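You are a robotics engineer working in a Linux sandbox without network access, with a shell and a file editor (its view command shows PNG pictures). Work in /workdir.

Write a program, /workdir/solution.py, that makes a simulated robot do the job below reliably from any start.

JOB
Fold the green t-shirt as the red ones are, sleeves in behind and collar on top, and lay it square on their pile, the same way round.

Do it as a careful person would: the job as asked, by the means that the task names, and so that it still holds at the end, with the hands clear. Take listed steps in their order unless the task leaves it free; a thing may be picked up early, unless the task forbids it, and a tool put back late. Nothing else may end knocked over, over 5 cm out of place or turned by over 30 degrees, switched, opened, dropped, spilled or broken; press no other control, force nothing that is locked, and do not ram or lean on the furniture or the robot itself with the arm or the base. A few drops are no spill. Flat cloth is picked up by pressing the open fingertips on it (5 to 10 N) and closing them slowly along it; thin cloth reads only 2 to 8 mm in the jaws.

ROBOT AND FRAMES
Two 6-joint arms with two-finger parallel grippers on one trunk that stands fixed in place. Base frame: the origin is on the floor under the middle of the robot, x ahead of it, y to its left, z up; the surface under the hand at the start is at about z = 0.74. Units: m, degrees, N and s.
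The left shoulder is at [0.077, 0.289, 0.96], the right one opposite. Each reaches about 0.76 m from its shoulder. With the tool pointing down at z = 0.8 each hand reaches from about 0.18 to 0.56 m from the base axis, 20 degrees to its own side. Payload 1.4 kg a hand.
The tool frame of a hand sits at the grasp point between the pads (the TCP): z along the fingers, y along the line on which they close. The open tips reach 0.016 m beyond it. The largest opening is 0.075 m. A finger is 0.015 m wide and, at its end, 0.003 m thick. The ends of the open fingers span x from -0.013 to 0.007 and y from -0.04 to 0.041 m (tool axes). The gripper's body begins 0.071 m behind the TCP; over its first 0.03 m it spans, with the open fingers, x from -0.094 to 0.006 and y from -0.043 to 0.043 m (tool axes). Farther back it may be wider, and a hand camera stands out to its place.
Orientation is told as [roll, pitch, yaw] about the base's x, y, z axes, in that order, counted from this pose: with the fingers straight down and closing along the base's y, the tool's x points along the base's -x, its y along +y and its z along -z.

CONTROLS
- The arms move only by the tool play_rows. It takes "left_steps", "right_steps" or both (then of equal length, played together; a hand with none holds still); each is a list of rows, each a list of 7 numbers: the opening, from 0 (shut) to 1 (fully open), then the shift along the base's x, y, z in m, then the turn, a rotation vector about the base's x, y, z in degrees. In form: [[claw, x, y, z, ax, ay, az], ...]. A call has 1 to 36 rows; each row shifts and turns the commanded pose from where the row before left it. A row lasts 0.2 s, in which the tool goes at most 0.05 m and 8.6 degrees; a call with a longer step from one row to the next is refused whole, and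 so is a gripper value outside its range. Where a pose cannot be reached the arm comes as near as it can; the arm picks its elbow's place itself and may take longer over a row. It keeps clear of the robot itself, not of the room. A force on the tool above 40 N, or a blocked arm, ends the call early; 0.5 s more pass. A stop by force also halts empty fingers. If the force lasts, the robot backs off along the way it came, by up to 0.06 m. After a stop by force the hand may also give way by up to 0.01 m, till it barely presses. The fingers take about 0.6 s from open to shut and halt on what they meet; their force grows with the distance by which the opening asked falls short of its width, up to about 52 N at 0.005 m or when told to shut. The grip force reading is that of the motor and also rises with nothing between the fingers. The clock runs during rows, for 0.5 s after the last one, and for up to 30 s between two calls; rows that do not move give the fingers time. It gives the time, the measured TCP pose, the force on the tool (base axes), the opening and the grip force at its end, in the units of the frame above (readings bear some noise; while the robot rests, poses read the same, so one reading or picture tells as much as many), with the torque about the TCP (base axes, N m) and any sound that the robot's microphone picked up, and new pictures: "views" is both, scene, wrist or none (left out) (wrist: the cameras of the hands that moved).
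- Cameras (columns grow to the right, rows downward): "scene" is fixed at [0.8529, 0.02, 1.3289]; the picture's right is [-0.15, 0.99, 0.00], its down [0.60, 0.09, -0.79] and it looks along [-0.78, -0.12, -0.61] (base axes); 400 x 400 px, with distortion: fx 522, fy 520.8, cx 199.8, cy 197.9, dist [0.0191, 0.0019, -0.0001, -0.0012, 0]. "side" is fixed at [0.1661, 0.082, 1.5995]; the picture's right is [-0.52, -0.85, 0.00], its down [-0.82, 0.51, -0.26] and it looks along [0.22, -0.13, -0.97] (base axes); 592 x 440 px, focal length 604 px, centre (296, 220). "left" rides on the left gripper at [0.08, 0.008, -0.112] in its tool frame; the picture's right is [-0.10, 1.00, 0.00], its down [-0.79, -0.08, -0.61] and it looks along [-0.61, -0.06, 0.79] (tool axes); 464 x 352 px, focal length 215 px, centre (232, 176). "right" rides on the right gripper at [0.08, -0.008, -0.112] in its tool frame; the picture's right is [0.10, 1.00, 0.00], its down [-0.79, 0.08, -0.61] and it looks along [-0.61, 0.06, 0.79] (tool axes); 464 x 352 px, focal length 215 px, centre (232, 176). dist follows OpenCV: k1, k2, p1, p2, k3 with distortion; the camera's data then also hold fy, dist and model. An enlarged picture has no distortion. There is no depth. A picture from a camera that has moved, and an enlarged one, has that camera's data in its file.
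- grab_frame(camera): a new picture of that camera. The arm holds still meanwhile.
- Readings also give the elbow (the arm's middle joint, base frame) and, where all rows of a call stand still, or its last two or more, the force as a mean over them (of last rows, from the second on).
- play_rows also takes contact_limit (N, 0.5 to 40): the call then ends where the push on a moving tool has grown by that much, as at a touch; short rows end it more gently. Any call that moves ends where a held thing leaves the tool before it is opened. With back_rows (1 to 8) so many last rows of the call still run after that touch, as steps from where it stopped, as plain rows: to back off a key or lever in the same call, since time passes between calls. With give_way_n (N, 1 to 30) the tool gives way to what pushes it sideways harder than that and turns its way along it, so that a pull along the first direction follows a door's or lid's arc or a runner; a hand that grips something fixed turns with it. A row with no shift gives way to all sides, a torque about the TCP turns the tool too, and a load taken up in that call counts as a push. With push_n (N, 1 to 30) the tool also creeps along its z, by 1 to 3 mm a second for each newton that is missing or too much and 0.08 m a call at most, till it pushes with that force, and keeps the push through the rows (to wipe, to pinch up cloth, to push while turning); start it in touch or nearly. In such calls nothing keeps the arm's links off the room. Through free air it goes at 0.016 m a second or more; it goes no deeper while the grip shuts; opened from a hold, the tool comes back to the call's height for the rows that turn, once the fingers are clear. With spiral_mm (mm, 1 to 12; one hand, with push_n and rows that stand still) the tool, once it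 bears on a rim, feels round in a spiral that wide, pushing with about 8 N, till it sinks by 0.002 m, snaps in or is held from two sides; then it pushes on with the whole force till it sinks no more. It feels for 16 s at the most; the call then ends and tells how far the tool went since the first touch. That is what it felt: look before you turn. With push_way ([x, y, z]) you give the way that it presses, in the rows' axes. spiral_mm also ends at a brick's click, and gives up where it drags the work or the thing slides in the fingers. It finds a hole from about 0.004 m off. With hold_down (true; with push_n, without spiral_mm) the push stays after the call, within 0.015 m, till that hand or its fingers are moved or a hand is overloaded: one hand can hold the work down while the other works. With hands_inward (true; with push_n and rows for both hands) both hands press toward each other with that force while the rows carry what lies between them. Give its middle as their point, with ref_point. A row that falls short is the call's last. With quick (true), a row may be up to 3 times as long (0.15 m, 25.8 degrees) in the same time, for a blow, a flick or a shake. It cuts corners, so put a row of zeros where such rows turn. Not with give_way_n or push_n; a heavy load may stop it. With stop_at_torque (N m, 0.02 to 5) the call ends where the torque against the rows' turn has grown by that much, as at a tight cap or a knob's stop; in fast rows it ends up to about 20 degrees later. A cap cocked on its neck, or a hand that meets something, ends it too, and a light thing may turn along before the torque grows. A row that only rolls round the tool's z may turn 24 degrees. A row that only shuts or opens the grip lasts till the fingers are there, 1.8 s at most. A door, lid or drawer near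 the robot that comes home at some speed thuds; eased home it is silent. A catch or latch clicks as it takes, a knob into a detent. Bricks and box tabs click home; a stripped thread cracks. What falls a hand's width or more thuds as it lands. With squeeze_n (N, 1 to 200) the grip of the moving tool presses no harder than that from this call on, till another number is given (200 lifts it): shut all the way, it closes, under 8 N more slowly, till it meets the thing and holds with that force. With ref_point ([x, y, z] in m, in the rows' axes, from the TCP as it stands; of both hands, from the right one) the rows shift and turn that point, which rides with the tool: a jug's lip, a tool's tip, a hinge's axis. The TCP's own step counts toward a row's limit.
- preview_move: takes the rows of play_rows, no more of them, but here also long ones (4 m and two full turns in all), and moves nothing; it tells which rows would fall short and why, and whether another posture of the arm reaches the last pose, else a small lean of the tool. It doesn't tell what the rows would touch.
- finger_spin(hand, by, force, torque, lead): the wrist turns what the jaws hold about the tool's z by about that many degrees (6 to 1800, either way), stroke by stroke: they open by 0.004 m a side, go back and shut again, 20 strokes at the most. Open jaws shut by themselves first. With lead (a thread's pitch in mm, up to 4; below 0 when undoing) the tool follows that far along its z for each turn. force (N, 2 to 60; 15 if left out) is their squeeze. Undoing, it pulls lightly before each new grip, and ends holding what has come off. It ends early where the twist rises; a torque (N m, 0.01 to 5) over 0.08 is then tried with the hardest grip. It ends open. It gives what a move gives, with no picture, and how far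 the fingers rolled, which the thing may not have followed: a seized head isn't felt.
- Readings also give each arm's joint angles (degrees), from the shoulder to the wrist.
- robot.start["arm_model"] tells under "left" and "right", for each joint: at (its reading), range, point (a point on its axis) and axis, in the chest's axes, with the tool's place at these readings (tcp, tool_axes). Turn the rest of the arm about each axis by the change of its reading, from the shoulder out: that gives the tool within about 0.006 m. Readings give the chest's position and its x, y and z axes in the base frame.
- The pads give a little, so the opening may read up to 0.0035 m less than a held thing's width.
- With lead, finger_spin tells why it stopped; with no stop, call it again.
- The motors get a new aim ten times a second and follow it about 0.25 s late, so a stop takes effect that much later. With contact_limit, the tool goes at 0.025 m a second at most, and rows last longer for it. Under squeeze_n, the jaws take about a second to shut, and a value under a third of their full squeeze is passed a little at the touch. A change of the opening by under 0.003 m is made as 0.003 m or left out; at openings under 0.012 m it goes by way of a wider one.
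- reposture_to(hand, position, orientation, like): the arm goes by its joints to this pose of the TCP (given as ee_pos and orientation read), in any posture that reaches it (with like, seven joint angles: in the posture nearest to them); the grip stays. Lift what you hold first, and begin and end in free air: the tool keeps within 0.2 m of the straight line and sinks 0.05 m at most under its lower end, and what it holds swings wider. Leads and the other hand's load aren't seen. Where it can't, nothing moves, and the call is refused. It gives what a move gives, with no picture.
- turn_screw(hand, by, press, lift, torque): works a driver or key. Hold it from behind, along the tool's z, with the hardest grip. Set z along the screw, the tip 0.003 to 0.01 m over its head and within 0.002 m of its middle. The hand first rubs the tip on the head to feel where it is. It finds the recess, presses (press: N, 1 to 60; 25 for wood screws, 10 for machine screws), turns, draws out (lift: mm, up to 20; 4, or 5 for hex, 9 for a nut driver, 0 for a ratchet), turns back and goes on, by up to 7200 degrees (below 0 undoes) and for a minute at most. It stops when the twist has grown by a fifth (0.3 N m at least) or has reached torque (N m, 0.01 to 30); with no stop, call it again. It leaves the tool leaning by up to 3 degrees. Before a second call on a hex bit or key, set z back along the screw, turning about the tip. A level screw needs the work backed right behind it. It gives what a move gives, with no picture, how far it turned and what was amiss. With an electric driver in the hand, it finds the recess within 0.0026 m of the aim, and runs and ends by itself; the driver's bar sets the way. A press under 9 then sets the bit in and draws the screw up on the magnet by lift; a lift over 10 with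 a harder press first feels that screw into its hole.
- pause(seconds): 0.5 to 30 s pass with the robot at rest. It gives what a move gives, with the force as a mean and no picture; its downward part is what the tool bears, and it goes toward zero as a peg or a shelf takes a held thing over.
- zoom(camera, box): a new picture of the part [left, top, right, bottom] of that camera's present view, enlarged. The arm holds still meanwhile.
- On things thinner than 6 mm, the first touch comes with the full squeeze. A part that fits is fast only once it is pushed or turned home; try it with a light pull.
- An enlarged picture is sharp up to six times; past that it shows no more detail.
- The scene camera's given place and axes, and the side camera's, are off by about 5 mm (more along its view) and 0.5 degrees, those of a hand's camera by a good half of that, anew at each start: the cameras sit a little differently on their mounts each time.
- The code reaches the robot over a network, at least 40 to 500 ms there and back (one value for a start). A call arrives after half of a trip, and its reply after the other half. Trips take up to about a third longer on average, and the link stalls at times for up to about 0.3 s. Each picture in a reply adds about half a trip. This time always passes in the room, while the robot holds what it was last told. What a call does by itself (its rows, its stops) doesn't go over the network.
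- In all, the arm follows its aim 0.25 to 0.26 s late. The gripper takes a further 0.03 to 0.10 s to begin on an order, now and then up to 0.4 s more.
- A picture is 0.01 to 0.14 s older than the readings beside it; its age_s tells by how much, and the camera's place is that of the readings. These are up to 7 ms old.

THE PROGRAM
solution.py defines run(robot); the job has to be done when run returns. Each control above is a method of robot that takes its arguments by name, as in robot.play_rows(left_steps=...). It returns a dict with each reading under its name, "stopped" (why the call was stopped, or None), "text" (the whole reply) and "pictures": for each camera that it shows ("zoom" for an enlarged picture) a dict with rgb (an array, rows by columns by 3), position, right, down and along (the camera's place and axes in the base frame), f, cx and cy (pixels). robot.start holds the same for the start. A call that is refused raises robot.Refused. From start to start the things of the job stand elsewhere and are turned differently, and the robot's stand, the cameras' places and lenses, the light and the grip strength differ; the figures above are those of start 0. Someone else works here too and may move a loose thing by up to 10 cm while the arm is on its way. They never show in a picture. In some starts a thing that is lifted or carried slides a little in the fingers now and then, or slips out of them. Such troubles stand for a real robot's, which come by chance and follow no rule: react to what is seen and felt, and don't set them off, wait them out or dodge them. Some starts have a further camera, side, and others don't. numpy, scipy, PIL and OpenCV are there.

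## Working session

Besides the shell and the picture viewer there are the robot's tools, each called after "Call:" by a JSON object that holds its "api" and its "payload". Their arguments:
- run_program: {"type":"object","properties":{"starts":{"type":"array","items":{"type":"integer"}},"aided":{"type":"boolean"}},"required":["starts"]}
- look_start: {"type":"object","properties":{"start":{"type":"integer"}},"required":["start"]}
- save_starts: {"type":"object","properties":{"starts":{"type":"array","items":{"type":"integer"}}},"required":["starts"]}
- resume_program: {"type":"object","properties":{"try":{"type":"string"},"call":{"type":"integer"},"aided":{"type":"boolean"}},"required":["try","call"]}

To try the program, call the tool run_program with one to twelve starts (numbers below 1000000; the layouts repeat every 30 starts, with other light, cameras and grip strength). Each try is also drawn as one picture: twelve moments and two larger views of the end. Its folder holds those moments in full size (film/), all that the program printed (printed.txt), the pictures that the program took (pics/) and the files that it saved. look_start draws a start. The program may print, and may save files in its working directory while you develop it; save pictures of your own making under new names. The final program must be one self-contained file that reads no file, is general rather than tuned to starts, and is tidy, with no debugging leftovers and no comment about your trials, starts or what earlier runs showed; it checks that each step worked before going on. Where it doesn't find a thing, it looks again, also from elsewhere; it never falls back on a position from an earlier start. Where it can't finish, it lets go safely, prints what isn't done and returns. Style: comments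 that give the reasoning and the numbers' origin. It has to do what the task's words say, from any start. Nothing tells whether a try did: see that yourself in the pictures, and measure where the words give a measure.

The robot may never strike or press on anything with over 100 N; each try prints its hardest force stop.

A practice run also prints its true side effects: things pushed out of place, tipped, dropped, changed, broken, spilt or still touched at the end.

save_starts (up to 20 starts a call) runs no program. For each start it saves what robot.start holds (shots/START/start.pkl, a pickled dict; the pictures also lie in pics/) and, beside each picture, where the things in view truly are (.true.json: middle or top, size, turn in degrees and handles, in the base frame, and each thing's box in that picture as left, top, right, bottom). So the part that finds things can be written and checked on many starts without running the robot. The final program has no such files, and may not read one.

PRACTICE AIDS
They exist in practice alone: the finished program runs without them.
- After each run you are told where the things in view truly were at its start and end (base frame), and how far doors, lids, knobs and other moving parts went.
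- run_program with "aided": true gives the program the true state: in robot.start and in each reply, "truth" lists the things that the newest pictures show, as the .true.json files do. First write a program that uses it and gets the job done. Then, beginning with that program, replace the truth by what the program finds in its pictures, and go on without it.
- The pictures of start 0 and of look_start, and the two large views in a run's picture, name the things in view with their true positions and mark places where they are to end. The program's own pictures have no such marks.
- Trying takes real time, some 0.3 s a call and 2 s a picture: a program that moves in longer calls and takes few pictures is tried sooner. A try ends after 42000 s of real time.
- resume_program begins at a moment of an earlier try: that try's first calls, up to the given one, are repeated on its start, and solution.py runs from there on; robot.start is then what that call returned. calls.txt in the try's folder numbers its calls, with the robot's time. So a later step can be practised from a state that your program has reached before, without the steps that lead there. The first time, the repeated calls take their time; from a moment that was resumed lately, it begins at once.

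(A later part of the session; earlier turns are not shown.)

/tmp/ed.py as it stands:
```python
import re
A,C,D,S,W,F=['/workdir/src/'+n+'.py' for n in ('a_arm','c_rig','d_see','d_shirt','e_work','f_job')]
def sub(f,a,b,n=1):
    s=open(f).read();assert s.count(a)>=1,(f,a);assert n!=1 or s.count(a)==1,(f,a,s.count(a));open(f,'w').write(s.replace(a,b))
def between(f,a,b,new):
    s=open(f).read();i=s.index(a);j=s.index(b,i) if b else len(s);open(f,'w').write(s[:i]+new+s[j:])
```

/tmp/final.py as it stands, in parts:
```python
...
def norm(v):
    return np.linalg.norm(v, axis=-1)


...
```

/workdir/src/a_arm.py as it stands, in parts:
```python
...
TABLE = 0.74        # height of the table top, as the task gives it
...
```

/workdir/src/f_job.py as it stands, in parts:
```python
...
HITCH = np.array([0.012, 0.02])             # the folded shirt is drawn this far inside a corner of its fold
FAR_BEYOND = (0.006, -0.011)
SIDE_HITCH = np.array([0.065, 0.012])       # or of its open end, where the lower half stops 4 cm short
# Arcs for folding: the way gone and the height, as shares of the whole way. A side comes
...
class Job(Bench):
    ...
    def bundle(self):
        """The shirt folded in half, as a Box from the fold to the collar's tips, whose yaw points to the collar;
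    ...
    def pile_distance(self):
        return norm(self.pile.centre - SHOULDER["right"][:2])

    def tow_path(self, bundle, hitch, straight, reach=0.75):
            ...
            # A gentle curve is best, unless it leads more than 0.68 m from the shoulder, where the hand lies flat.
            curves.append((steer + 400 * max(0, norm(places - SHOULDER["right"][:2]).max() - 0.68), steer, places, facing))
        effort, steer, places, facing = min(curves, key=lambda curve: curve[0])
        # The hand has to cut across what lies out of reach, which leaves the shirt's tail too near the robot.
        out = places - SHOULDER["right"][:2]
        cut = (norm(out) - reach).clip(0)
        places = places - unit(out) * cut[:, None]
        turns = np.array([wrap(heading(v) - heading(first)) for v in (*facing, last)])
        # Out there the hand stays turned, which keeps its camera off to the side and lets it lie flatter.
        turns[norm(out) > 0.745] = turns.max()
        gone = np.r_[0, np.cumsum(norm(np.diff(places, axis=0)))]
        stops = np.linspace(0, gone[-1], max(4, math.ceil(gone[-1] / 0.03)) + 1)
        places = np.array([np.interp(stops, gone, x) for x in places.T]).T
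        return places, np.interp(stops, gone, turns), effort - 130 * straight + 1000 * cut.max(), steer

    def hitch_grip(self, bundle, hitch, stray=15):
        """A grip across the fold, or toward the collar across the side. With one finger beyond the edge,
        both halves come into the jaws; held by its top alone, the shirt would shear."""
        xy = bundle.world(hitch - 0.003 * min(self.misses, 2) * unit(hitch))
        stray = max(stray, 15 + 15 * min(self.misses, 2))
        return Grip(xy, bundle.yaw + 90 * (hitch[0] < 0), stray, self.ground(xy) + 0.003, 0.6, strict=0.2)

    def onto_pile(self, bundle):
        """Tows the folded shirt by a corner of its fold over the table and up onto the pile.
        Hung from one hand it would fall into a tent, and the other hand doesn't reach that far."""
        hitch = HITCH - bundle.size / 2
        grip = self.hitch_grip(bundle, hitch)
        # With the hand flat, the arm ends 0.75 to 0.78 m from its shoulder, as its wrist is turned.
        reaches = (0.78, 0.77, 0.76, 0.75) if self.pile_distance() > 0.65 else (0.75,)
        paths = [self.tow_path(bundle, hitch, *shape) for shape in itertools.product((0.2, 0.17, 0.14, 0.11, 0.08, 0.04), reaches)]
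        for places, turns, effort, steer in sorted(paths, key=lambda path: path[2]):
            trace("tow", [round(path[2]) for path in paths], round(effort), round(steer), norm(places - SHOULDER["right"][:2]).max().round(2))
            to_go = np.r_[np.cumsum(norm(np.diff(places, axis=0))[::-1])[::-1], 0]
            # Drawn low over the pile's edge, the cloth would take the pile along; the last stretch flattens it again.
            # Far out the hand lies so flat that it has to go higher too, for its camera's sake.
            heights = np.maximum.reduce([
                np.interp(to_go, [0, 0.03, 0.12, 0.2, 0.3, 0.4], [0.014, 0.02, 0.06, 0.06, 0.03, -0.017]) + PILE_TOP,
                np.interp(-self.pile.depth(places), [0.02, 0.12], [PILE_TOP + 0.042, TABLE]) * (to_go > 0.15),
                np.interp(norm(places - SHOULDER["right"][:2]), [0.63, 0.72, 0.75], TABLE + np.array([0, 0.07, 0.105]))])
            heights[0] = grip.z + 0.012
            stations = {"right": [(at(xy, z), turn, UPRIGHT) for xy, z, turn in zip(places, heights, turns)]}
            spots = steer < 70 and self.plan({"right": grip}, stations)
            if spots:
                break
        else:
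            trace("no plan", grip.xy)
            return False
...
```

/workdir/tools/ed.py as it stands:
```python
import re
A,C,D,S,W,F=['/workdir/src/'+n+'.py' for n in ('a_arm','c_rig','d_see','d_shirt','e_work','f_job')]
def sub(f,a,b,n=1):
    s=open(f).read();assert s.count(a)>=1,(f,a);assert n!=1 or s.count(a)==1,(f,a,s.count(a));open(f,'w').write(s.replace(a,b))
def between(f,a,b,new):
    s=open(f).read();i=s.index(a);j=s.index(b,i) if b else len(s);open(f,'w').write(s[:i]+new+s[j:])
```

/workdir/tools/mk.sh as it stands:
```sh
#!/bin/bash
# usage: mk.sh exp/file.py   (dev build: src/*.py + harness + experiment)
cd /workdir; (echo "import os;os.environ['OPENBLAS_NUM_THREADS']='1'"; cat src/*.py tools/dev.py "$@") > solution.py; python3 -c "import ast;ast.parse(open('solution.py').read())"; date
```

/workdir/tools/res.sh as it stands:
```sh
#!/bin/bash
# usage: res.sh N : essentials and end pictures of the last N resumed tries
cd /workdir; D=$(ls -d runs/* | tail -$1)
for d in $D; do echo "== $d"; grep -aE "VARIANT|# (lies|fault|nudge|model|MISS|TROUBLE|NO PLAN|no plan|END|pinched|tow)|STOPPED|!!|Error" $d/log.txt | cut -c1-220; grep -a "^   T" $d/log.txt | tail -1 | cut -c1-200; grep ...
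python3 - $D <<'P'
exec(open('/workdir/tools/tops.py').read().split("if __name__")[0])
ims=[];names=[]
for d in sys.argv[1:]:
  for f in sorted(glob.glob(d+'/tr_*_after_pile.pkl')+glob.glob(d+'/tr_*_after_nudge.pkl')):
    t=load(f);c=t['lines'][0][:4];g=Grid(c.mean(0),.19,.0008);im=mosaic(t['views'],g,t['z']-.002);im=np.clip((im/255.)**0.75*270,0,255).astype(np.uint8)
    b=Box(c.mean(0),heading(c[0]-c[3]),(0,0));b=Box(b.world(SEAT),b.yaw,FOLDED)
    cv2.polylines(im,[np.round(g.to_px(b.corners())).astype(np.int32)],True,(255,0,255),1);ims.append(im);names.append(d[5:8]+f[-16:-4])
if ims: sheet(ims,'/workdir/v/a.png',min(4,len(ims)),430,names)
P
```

View /workdir/v/a.png

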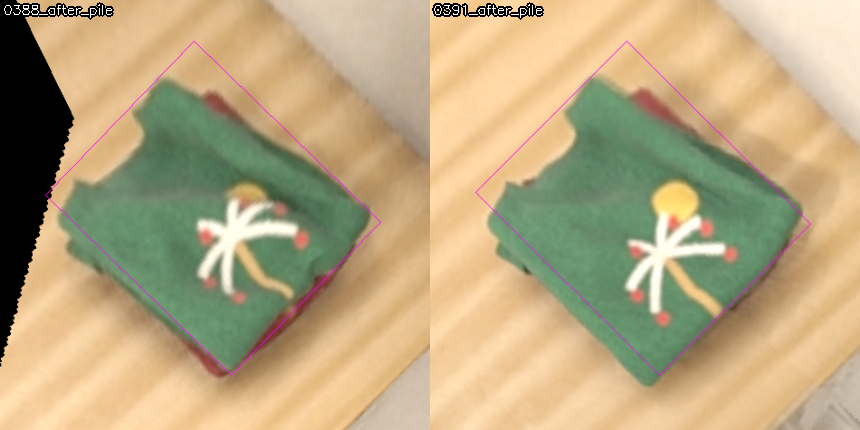

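```bash
cd /workdir; python3 - <<'E'
exec(open('/workdir/tools/ed.py').read())
sub(F,"reaches = (0.78, 0.77, 0.76, 0.75) if","reaches = (0.782, 0.775, 0.765, 0.75) if")
sub(F,"[0.63, 0.72, 0.75], TABLE + np.array([0, 0.07, 0.105]))","[0.63, 0.72, 0.75, 0.775], TABLE + np.array([0, 0.07, 0.105, 0.118]))")
E
python3 /tmp/t98.py | grep -v "^   "; cat > data/queue.txt <<'E'
STATE='l25.pkl';STEPS=3;SNAPCAM='scene';FAR_BEYOND=(.001,-.002)
STATE='l25.pkl';STEPS=3;SNAPCAM='scene';FAR_BEYOND=(-.008,.002)
E
tools/mk.sh exp/r1.py
```

```text
256 [0.006 0.001 0.003] (93, 63, np.float64(0.77)) model -2.2 t 0.1
256 [0.006 0.001 0.003] (79, 45, np.float64(0.78)) model -2.3 t 0.1
286 [ 0.005 -0.003  0.003] (73, 41, np.float64(0.77)) model -2.3 t 0.1
346 [ 0.009 -0.002  0.002] (78, 48, np.float64(0.77)) model -2.3 t 0.1
376 [ 0.004 -0.002 -0.   ] (68, 40, np.float64(0.76)) model -2.3 t 0.1
406 [ 0.006 -0.003  0.001] (75, 42, np.float64(0.77)) model -2.3 t 0.1
436 [0.007 0.003 0.003] (79, 48, np.float64(0.77)) model -2.3 t 0.1
325 [ 0.001 -0.009  0.001] (137, 42, np.float64(0.76)) model 7.9 t 0.2
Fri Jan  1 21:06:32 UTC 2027
```

Call:
{"api": "resume_program", "payload": {"try": "033_start325", "call": 243, "aided": true}}

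```text
start 325: the program ran to its end; ended at 289 s after 30 calls; force stops 0; side effects: none; picture: runs/040_start325/film.png
truly, at the start (base frame, m): green t-shirt middle [0.554, 0.125, 0.767], its own corners (two of the hem, then the upper outer ends) [[0.485, 0.178, 0.742], [0.516, 0.15, 0.742], [0.625, 0.127, 0.741], [0.474, 0.132, 0.751]], the middle of its top edge [0.483, 0.186, 0.743], 24% lying open
truly, at the end (base frame, m): green t-shirt middle [0.772, -0.164, 0.794], its own corners (two of the hem, then the upper outer ends) [[0.805, -0.071, 0.792], [0.839, -0.14, 0.79], [0.749, -0.133, 0.788], [0.819, -0.181, 0.792]], the middle of its top edge [0.841, -0.08, 0.785], 28% lying open; folded red t-shirt middle [0.807, -0.157, 0.771], turned -44.0 degrees; folded red t-shirt middle [0.811, -0.147, 0.75], turned -46.0 degrees
```

Call:
{"api": "resume_program", "payload": {"try": "033_start325", "call": 243, "aided": true}}

```text
start 325: the program ran to its end; ended at 290 s after 31 calls; force stops 0; side effects: none; picture: runs/041_start325/film.png
truly, at the start (base frame, m): green t-shirt middle [0.554, 0.125, 0.767], its own corners (two of the hem, then the upper outer ends) [[0.485, 0.178, 0.742], [0.516, 0.15, 0.742], [0.625, 0.127, 0.741], [0.474, 0.132, 0.751]], the middle of its top edge [0.483, 0.186, 0.743], 24% lying open
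truly, at the end (base frame, m): green t-shirt middle [0.766, -0.166, 0.793], its own corners (two of the hem, then the upper outer ends) [[0.8, -0.073, 0.792], [0.835, -0.143, 0.789], [0.744, -0.134, 0.787], [0.813, -0.184, 0.792]], the middle of its top edge [0.836, -0.083, 0.785], 27% lying open; folded red t-shirt middle [0.807, -0.157, 0.771], turned -44.0 degrees; folded red t-shirt middle [0.811, -0.147, 0.75], turned -46.0 degrees
```

```bash
cd /workdir; tools/res.sh 2 | sed 's/\[[0-9, ]\{60,\}\]//'
```

```text
== runs/040_start325
   # VARIANT STATE='l25.pkl';STEPS=3;SNAPCAM='scene';FAR_BEYOND=(.001,-.002)
   # tow  106 41 0.78
   # tow  113 41 0.77
   # tow  123 41 0.76
   # pinched {'right': (array([0.512, 0.088, 0.749]), array([0.512, 0.08 ]), -10, 37.0, 0.0081)}
   # lies [-0.008  0.016] 8.6 [0.219 0.187] askew 0.038 out 0.013 fill 0.98 chest [-0.041 -0.008] creases 0.0
   # fault isn't square on the pile
   # END isn't square on the pile
   T {'own_corners': [[0.805, -0.071, 0.792], [0.839, -0.14, 0.79], [0.749, -0.133, 0.788], [0.819, -0.181, 0.792]], 'neck': [0.841, -0.08, 0.785], 'top_z': 0.837}
   R top [0.807, -0.156] -44.0	   R low [0.811, -0.147] -46.0	   R top [0.807, -0.157] -44.0
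== runs/041_start325
   # VARIANT STATE='l25.pkl';STEPS=3;SNAPCAM='scene';FAR_BEYOND=(-.008,.002)
   # tow  91 41 0.78
   # tow  98 41 0.77
   # tow  108 41 0.76
   # pinched {'right': (array([0.511, 0.087, 0.749]), array([0.512, 0.08 ]), -10, 37.0, 0.0079)}
   # lies [-0.014  0.018] 7.7 [0.219 0.187] askew 0.038 out 0.01 fill 0.97 chest [-0.041 -0.006] creases 0.0
   # fault isn't square on the pile
   # END isn't square on the pile
   T {'own_corners': [[0.8, -0.073, 0.792], [0.835, -0.143, 0.789], [0.744, -0.134, 0.787], [0.813, -0.184, 0.792]], 'neck': [0.836, -0.083, 0.785], 'top_z': 0.834}
   R top [0.807, -0.156] -44.0	   R low [0.811, -0.147] -46.0	   R top [0.807, -0.157] -44.0
```

View /workdir/v/a.png

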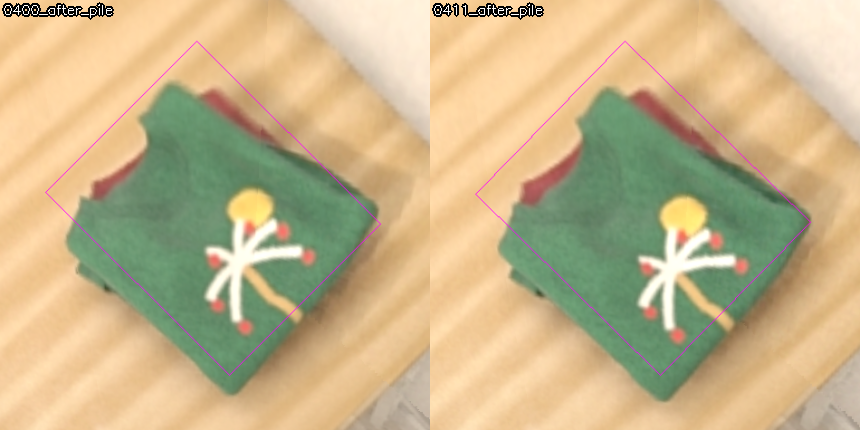

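```bash
cd /workdir; python3 - <<'E'
exec(open('/workdir/tools/ed.py').read())
sub(F,'''        # Out there the hand stays turned, which keeps its camera off to the side and lets it lie flatter.
        turns[norm(out) > 0.745] = turns.max()
''','')
sub(F,"bundle.yaw + 90 * (hitch[0] < 0), stray","bundle.yaw + 90 * (hitch[0] < 0.02 - bundle.size[0] / 2), stray")
sub(F,'''        hitch = HITCH - bundle.size / 2
        grip = self.hitch_grip(bundle, hitch)
''','''        hitch = (FAR_HITCH if self.pile_distance() > 0.65 else HITCH) - bundle.size / 2
        grip = self.hitch_grip(bundle, hitch)
''')
sub(F,"FAR_BEYOND = (0.006, -0.011)\n","FAR_BEYOND = (0.003, -0.012)\nFAR_HITCH = np.array([0.055, 0.012])\n")
E
sed -i 's/P=np.array(\[x\[0\]\[:2\] for x in out\[.st.\]\])/P=np.array([x[0][:2] for x in out["st"]]);hitch=FAR_HITCH-b.size\/2/' /tmp/t98.py; python3 /tmp/t98.py
```

```text
256 [0.006 0.001 0.003] (75, 49, np.float64(0.76)) model -2.3 t 0.1
256 [0.006 0.001 0.003] (59, 30, np.float64(0.77)) model -2.3 t 0.1
286 [ 0.005 -0.003  0.003] (52, 27, np.float64(0.76)) model -2.4 t 0.1
346 [ 0.009 -0.002  0.002] (55, 31, np.float64(0.75)) model -2.3 t 0.1
    [0.537 0.128 0.755] 0.64 0 [ 44.  76.  35.  34.  91. -31.] tilt 33
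    [0.561 0.111 0.765] 0.649 7 [ 42.  76.  34.  34.  91. -39.] tilt 34
    [0.588 0.097 0.771] 0.661 13 [ 40.  74.  38.  29.  92. -48.] tilt 37
    [0.615 0.084 0.785] 0.675 18 [ 38.  74.  37.  26.  92. -55.] tilt 40
    [0.642 0.072 0.799] 0.691 22 [ 36.  75.  34.  25.  92. -62.] tilt 43
    [0.669 0.06  0.812] 0.708 25 [ 35.  75.  34.  22.  93. -67.] tilt 47
    [0.696 0.046 0.821] 0.724 26 [ 33.  75.  36.  15.  93. -70.] tilt 52
    [0.72  0.029 0.831] 0.738 25 [ 30.  77.  34.  11.  93. -71.] tilt 56
    [0.742 0.008 0.843] 0.748 21 [ 28.  77.  33.   7.  93. -70.] tilt 60
    [ 0.759 -0.017  0.847] 0.754 15 [ 26.  77.  34.   3.  93. -66.] tilt 63
    [ 0.768 -0.045  0.846] 0.753 7 [ 23.  77.  34.   3.  93. -60.] tilt 63
    [ 0.771 -0.075  0.842] 0.746 -3 [ 21.  77.  33.   6.  92. -53.] tilt 61
    [ 0.769 -0.105  0.828] 0.735 -13 [ 18.  76.  35.   9.  92. -45.] tilt 58
    [ 0.763 -0.134  0.815] 0.722 -22 [ 16.  76.  35.  13.  92. -38.] tilt 54
    [ 0.758 -0.163  0.804] 0.712 -27 [ 13.  76.  35.  16.  91. -35.] tilt 51
    [ 0.762 -0.193  0.802] 0.71 -27 [ 11.  76.  34.  17.  91. -37.] tilt 50
376 [ 0.004 -0.002 -0.   ] (47, 25, np.float64(0.75)) model -2.4 t 0.1
406 [ 0.006 -0.003  0.001] (54, 28, np.float64(0.76)) model -2.4 t 0.1
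436 [0.007 0.003 0.003] (56, 31, np.float64(0.76)) model -2.4 t 0.1
325 [ 0.001 -0.009  0.001] (89, 29, np.float64(0.77)) model 1.8 t 0.2
    [0.536 0.114 0.755] 0.631 0 [ 43.  75.  37.  32.  91. -29.] tilt 34
    [0.562 0.099 0.765] 0.641 9 [ 41.  76.  33.  33.  92. -40.] tilt 35
    [0.589 0.086 0.765] 0.655 17 [ 40.  76.  36.  28.  92. -50.] tilt 38
    [0.616 0.075 0.772] 0.671 24 [ 38.  77.  35.  25.  93. -59.] tilt 41
    [0.644 0.063 0.785] 0.688 28 [ 36.  76.  36.  21.  93. -66.] tilt 45
    [0.671 0.052 0.798] 0.705 32 [ 34.  77.  34.  17.  93. -71.] tilt 49
    [0.698 0.039 0.812] 0.722 33 [ 32.  78.  33.  12.  94. -75.] tilt 54
    [0.724 0.024 0.832] 0.739 34 [ 30.  78.  34.   6.  94. -78.] tilt 60
    [0.749 0.008 0.847] 0.754 33 [ 28.  80.  34.  -3.  94. -79.] tilt 67
    [ 0.772 -0.01   0.855] 0.768 30 [ 26.  83.  34. -15.  94. -79.] tilt 76
    [ 0.788 -0.035  0.858] 0.775 26 [ 23.  86.  34. -26.  94. -53.] tilt 85
    [ 0.798 -0.063  0.858] 0.775 21 [ 21.  85.  33. -25.  93. -50.] tilt 84
    [ 0.806 -0.091  0.858] 0.775 14 [ 20.  86.  33. -26.  94. -71.] tilt 84
    [ 0.814 -0.12   0.858] 0.775 7 [ 17.  85.  33. -24.  94. -65.] tilt 83
    [ 0.82  -0.149  0.858] 0.775 -2 [ 15.  85.  34. -24.  94. -59.] tilt 83
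    [ 0.825 -0.178  0.858] 0.775 -10 [ 12.  84.  33. -22.  94. -53.] tilt 82
    [ 0.828 -0.208  0.857] 0.774 -17 [ 10.  83.  34. -20.  93. -48.] tilt 81
    [ 0.825 -0.237  0.854] 0.768 -22 [  8.  81.  34. -13.  93. -45.] tilt 76
    [ 0.828 -0.267  0.855] 0.768 -22 [  6.  81.  34. -13.  93. -47.] tilt 76
```

```bash
cd /workdir; ls; wc -l src/*; cat data/queue.txt
```

```text
data
exp
old
pics
runs
shots
solution.py
src
start0
tools
v
   165 src/a_arm.py
   246 src/b_cal.py
   240 src/c_rig.py
   176 src/d_see.py
    97 src/d_shirt.py
   319 src/e_work.py
   832 src/f_job.py
  2075 total
```

```bash
cd /workdir; cat exp/r1.py; cat tools/mk.sh; cat tools/res.sh; diff -r old/src_033 src
```

```text
def overdue(job): return False
def snap(rig,tag,cams=()):
    if tag=='tow':
        cv2.imwrite(f's_{_N[0]:03d}_{tag}_side.jpg',rig.robot.grab_frame(camera=SNAPCAM)['pictures'][SNAPCAM]['rgb'][...,::-1])
@guarded
def run(robot):
    Q=open('/workdir/data/queue.txt').read().splitlines();open('/workdir/data/queue.txt','w').write('\n'.join(Q[1:]))
    log('   # VARIANT',Q[0]);exec(Q[0],globals())
    d=pickle.load(open('/workdir/data/'+STATE,'rb'));J=Job(robot);r=J.rig
    r.calibration.x=d['x'];r.shift={h:r.calibration.shift(h) for h in HANDS};r.walls=d['walls']
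    J.table,J.pile=Box(**d['table']),Box(**d['pile']);J.bare_pile=J.pile;r.block=J.pile,PILE_TOP
    r.reset(dict(r.aim));r.grip=dict.fromkeys(HANDS,OPENING)
    J.outlooks={h:Outlooks(r,h,r.view(h)) for h in HANDS}
    c=J.table.corners();lo,hi=np.maximum(c.min(0)-.1,(-.1,-.95)),np.minimum(c.max(0)+.1,(.95,.8));J.grid=Grid((lo+hi)/2,(hi-lo)/2,.003)
    J.sites={n:l.site(J.table,J.pile)[0] for n,l in LAYS.items()};J.history=d.get('history',['start','over','strip','half','across'])
    J.top=type('T',(),{'outline':np.array([[.4,0]])})
    for step in range(STEPS):
        try:
            if J.advance(False): break
        except Trouble as t: trace('TROUBLE',t);J.stand_back()
    trace('END',J.undone)
#!/bin/bash
# usage: mk.sh exp/file.py   (dev build: src/*.py + harness + experiment)
cd /workdir; (echo "import os;os.environ['OPENBLAS_NUM_THREADS']='1'"; cat src/*.py tools/dev.py "$@") > solution.py; python3 -c "import ast;ast.parse(open('solution.py').read())"; date
#!/bin/bash
# usage: res.sh N : essentials and end pictures of the last N resumed tries
cd /workdir; D=$(ls -d runs/* | tail -$1)
for d in $D; do echo "== $d"; grep -aE "VARIANT|# (lies|fault|nudge|model|MISS|TROUBLE|NO PLAN|no plan|END|pinched|tow)|STOPPED|!!|Error" $d/log.txt | cut -c1-220; grep -a "^   T" $d/log.txt | tail -1 | cut -c1-200; grep -a "^   R" $d/log.txt | sed -n '1,2p;$p' | paste - - -; done
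python3 - $D <<'P'
exec(open('/workdir/tools/tops.py').read().split("if __name__")[0])
ims=[];names=[]
for d in sys.argv[1:]:
  for f in sorted(glob.glob(d+'/tr_*_after_pile.pkl')+glob.glob(d+'/tr_*_after_nudge.pkl')):
    t=load(f);c=t['lines'][0][:4];g=Grid(c.mean(0),.19,.0008);im=mosaic(t['views'],g,t['z']-.002);im=np.clip((im/255.)**0.75*270,0,255).astype(np.uint8)
    b=Box(c.mean(0),heading(c[0]-c[3]),(0,0));b=Box(b.world(SEAT),b.yaw,FOLDED)
    cv2.polylines(im,[np.round(g.to_px(b.corners())).astype(np.int32)],True,(255,0,255),1);ims.append(im);names.append(d[5:8]+f[-16:-4])
if ims: sheet(ims,'/workdir/v/a.png',min(4,len(ims)),430,names)
P
diff -r old/src_033/c_rig.py src/c_rig.py
194c194,195
<             poses = [forward(hand, q) for q in np.array([np.interp(fine, knots, joint) for joint in route.T]).T]
---
>             postures = np.array([np.interp(fine, knots, joint) for joint in route.T]).T
>             poses = [forward(hand, q) for q in postures]
201c202,204
<             rows = np.maximum(rows, np.maximum(shift / (0.2 * speed), turn / min(20, max(8, 45 * speed))))
---
>             # An empty hand that brakes hard with its elbow nearly straight may read that as a force.
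>             pace = speed if self.holds(hand) else np.interp(postures[1:, 2], [33, 48], [0.15, 0.45]).clip(None, speed)
>             rows = np.maximum(rows, np.maximum(shift / (0.2 * pace), turn / np.clip(45 * pace, 8, 20)))
diff -r old/src_033/f_job.py src/f_job.py
18a19,20
> FAR_BEYOND = (0.003, -0.012)
> FAR_HITCH = np.array([0.055, 0.012])
155a158,164
> def covering(box, turn, xy):
>     """A Box turned, and shifted as little as will cover the points; 4 mm of them may be its sides, seen aslant."""
>     box = Box(box.centre, box.yaw + turn, box.size)
>     low, high = np.percentile(box.local(xy), [1, 99], axis=0)
>     return Box(box.world((high - box.size / 2 - 0.004).clip(0) + (low + box.size / 2 + 0.004).clip(None, 0)), box.yaw, box.size)
> 
> 
500,501c509,511
<             ahead, left, behind, right = (np.median(side[:, k % 2]) for k, side in enumerate(sides))
<             # The turn that fits all four sides best.
---
>             ahead, left, behind, right = edges = [np.median(side[:, k % 2]) for k, side in enumerate(sides)]
>             # The turn that fits all four sides best, without the spurs and steps that lie over 12 mm off them.
>             sides = [side[np.abs(side[:, k % 2] - edges[k]) <= 0.012] for k, side in enumerate(sides)]
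549c559
<         grid = Grid(self.pile.centre, 0.28, 0.002)
---
>         grid, bare = Grid(self.pile.centre, 0.28, 0.002), self.bare_pile
550a561
>         red = grid.xy[cv2.morphologyEx((top.red & ~top.shirt).astype(np.uint8), cv2.MORPH_OPEN, disc(2)) > 0]
553,561c564,572
<         else:
<             bare = self.bare_pile
<             red = bare.local(grid.xy[cv2.morphologyEx((top.red & ~top.shirt).astype(np.uint8), cv2.MORPH_OPEN, disc(2)) > 0])
<             if len(red) > 200:
<                 low, high = np.percentile(red, [1, 99], axis=0)
<                 shift = (high - bare.size / 2 - 0.004).clip(0) + (low + bare.size / 2 + 0.004).clip(None, 0)
<                 shift -= np.clip(shift / 2, -0.01, 0.01)
<                 if norm(shift) > norm(bare.local(self.pile.centre)):
<                     self.pile = Box(bare.world(shift), bare.yaw, bare.size)
---
>         elif len(red) > 200:
>             shift = bare.local(covering(bare, 0, red).centre)
>             if norm(shift) > 0.03:
>                 # The whole pile has been moved, and may be turned too. The right turn leaves least of it over bare table.
>                 table = grid.xy[top.seen & ~patch(top.red | top.shirt, grid, 0.03)[0]]
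>                 self.pile = self.bare_pile = min((covering(bare, turn, red) for turn in sorted(range(-30, 31, 2), key=abs)),
>                                                  key=lambda box: (box.depth(table) > 0).sum() + (box.depth(red) < 0).sum())
>             elif norm(shift := shift - np.clip(shift / 2, -0.01, 0.01)) > norm(bare.local(self.pile.centre)):
>                 self.pile = Box(bare.world(shift), bare.yaw, bare.size)
569,571c580,582
<     def tow_path(self, bundle, hitch, straight):
<         """Places and turns of the hitch that bring the folded shirt square onto the pile, the last part
<         `straight`; a figure for how hard that way is on the cloth and the arm; and its sharpest pull to the side."""
---
>     def tow_path(self, bundle, hitch, straight, reach=0.75):
>         """Places and turns of the hitch that bring the folded shirt square onto the pile, the last part `straight` and
>         all within `reach` of the shoulder; a figure for how hard that way is on cloth and arm; and its sharpest pull aside."""
574,576c585,587
<         # The hand trails its aim and the cloth stretches, so that the aim lies a little beyond the pile's place; at a
<         # far pile, where the hand lies flat, 2 cm. There the way can't swing out enough, and ends in a hook of 15 degrees.
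<         beyond, hook = ((0.013, -0.02), 15) if self.pile_distance() > 0.65 else ((-0.003, -0.01), 0)
---
>         # The hand trails its aim and the cloth stretches, so that the aim lies a centimetre
>         # beyond the pile's place. At a far pile the hand lies flat, and falls short outward too.
>         beyond = FAR_BEYOND if self.pile_distance() > 0.65 else (-0.003, -0.01)
578c589
<         yaw = self.pile.yaw - hook + np.interp(norm(self.pile.centre - bundle.centre), [0.56, 0.76], [-2.5, 1])
---
>         yaw = self.pile.yaw + np.interp(norm(self.pile.centre - bundle.centre), [0.56, 0.76], [-2.5, 1])
592c603
<         # The arm ends at 0.76 m, and has to cut across what lies beyond.
---
>         # The hand has to cut across what lies out of reach, which leaves the shirt's tail too near the robot.
594,595c605,607
<         places = places - unit(out) * (norm(out) - 0.75).clip(0)[:, None]
<         turns = [wrap(heading(v) - heading(first)) for v in (*facing, last)]
---
>         cut = (norm(out) - reach).clip(0)
>         places = places - unit(out) * cut[:, None]
>         turns = np.array([wrap(heading(v) - heading(first)) for v in (*facing, last)])
599c611
<         return places, np.interp(stops, gone, turns), effort - 130 * straight, steer
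---
>         return places, np.interp(stops, gone, turns), effort - 130 * straight + 1000 * cut.max(), steer
606c618
<         return Grip(xy, bundle.yaw + 90 * (hitch[0] < 0), stray, self.ground(xy) + 0.003, 0.6, strict=0.2)
---
>         return Grip(xy, bundle.yaw + 90 * (hitch[0] < 0.02 - bundle.size[0] / 2), stray, self.ground(xy) + 0.003, 0.6, strict=0.2)
611c623
<         hitch = HITCH - bundle.size / 2
---
>         hitch = (FAR_HITCH if self.pile_distance() > 0.65 else HITCH) - bundle.size / 2
613c625,627
<         paths = [self.tow_path(bundle, hitch, straight) for straight in (0.2, 0.17, 0.14, 0.11, 0.08, 0.04)]
---
>         # With the hand flat, the arm ends 0.75 to 0.78 m from its shoulder, as its wrist is turned.
>         reaches = (0.782, 0.775, 0.765, 0.75) if self.pile_distance() > 0.65 else (0.75,)
>         paths = [self.tow_path(bundle, hitch, *shape) for shape in itertools.product((0.2, 0.17, 0.14, 0.11, 0.08, 0.04), reaches)]
622c636
<                 np.interp(norm(places - SHOULDER["right"][:2]), [0.63, 0.72, 0.75], TABLE + np.array([0, 0.07, 0.105]))])
---
>                 np.interp(norm(places - SHOULDER["right"][:2]), [0.63, 0.72, 0.75, 0.775], TABLE + np.array([0, 0.07, 0.105, 0.118]))])
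```

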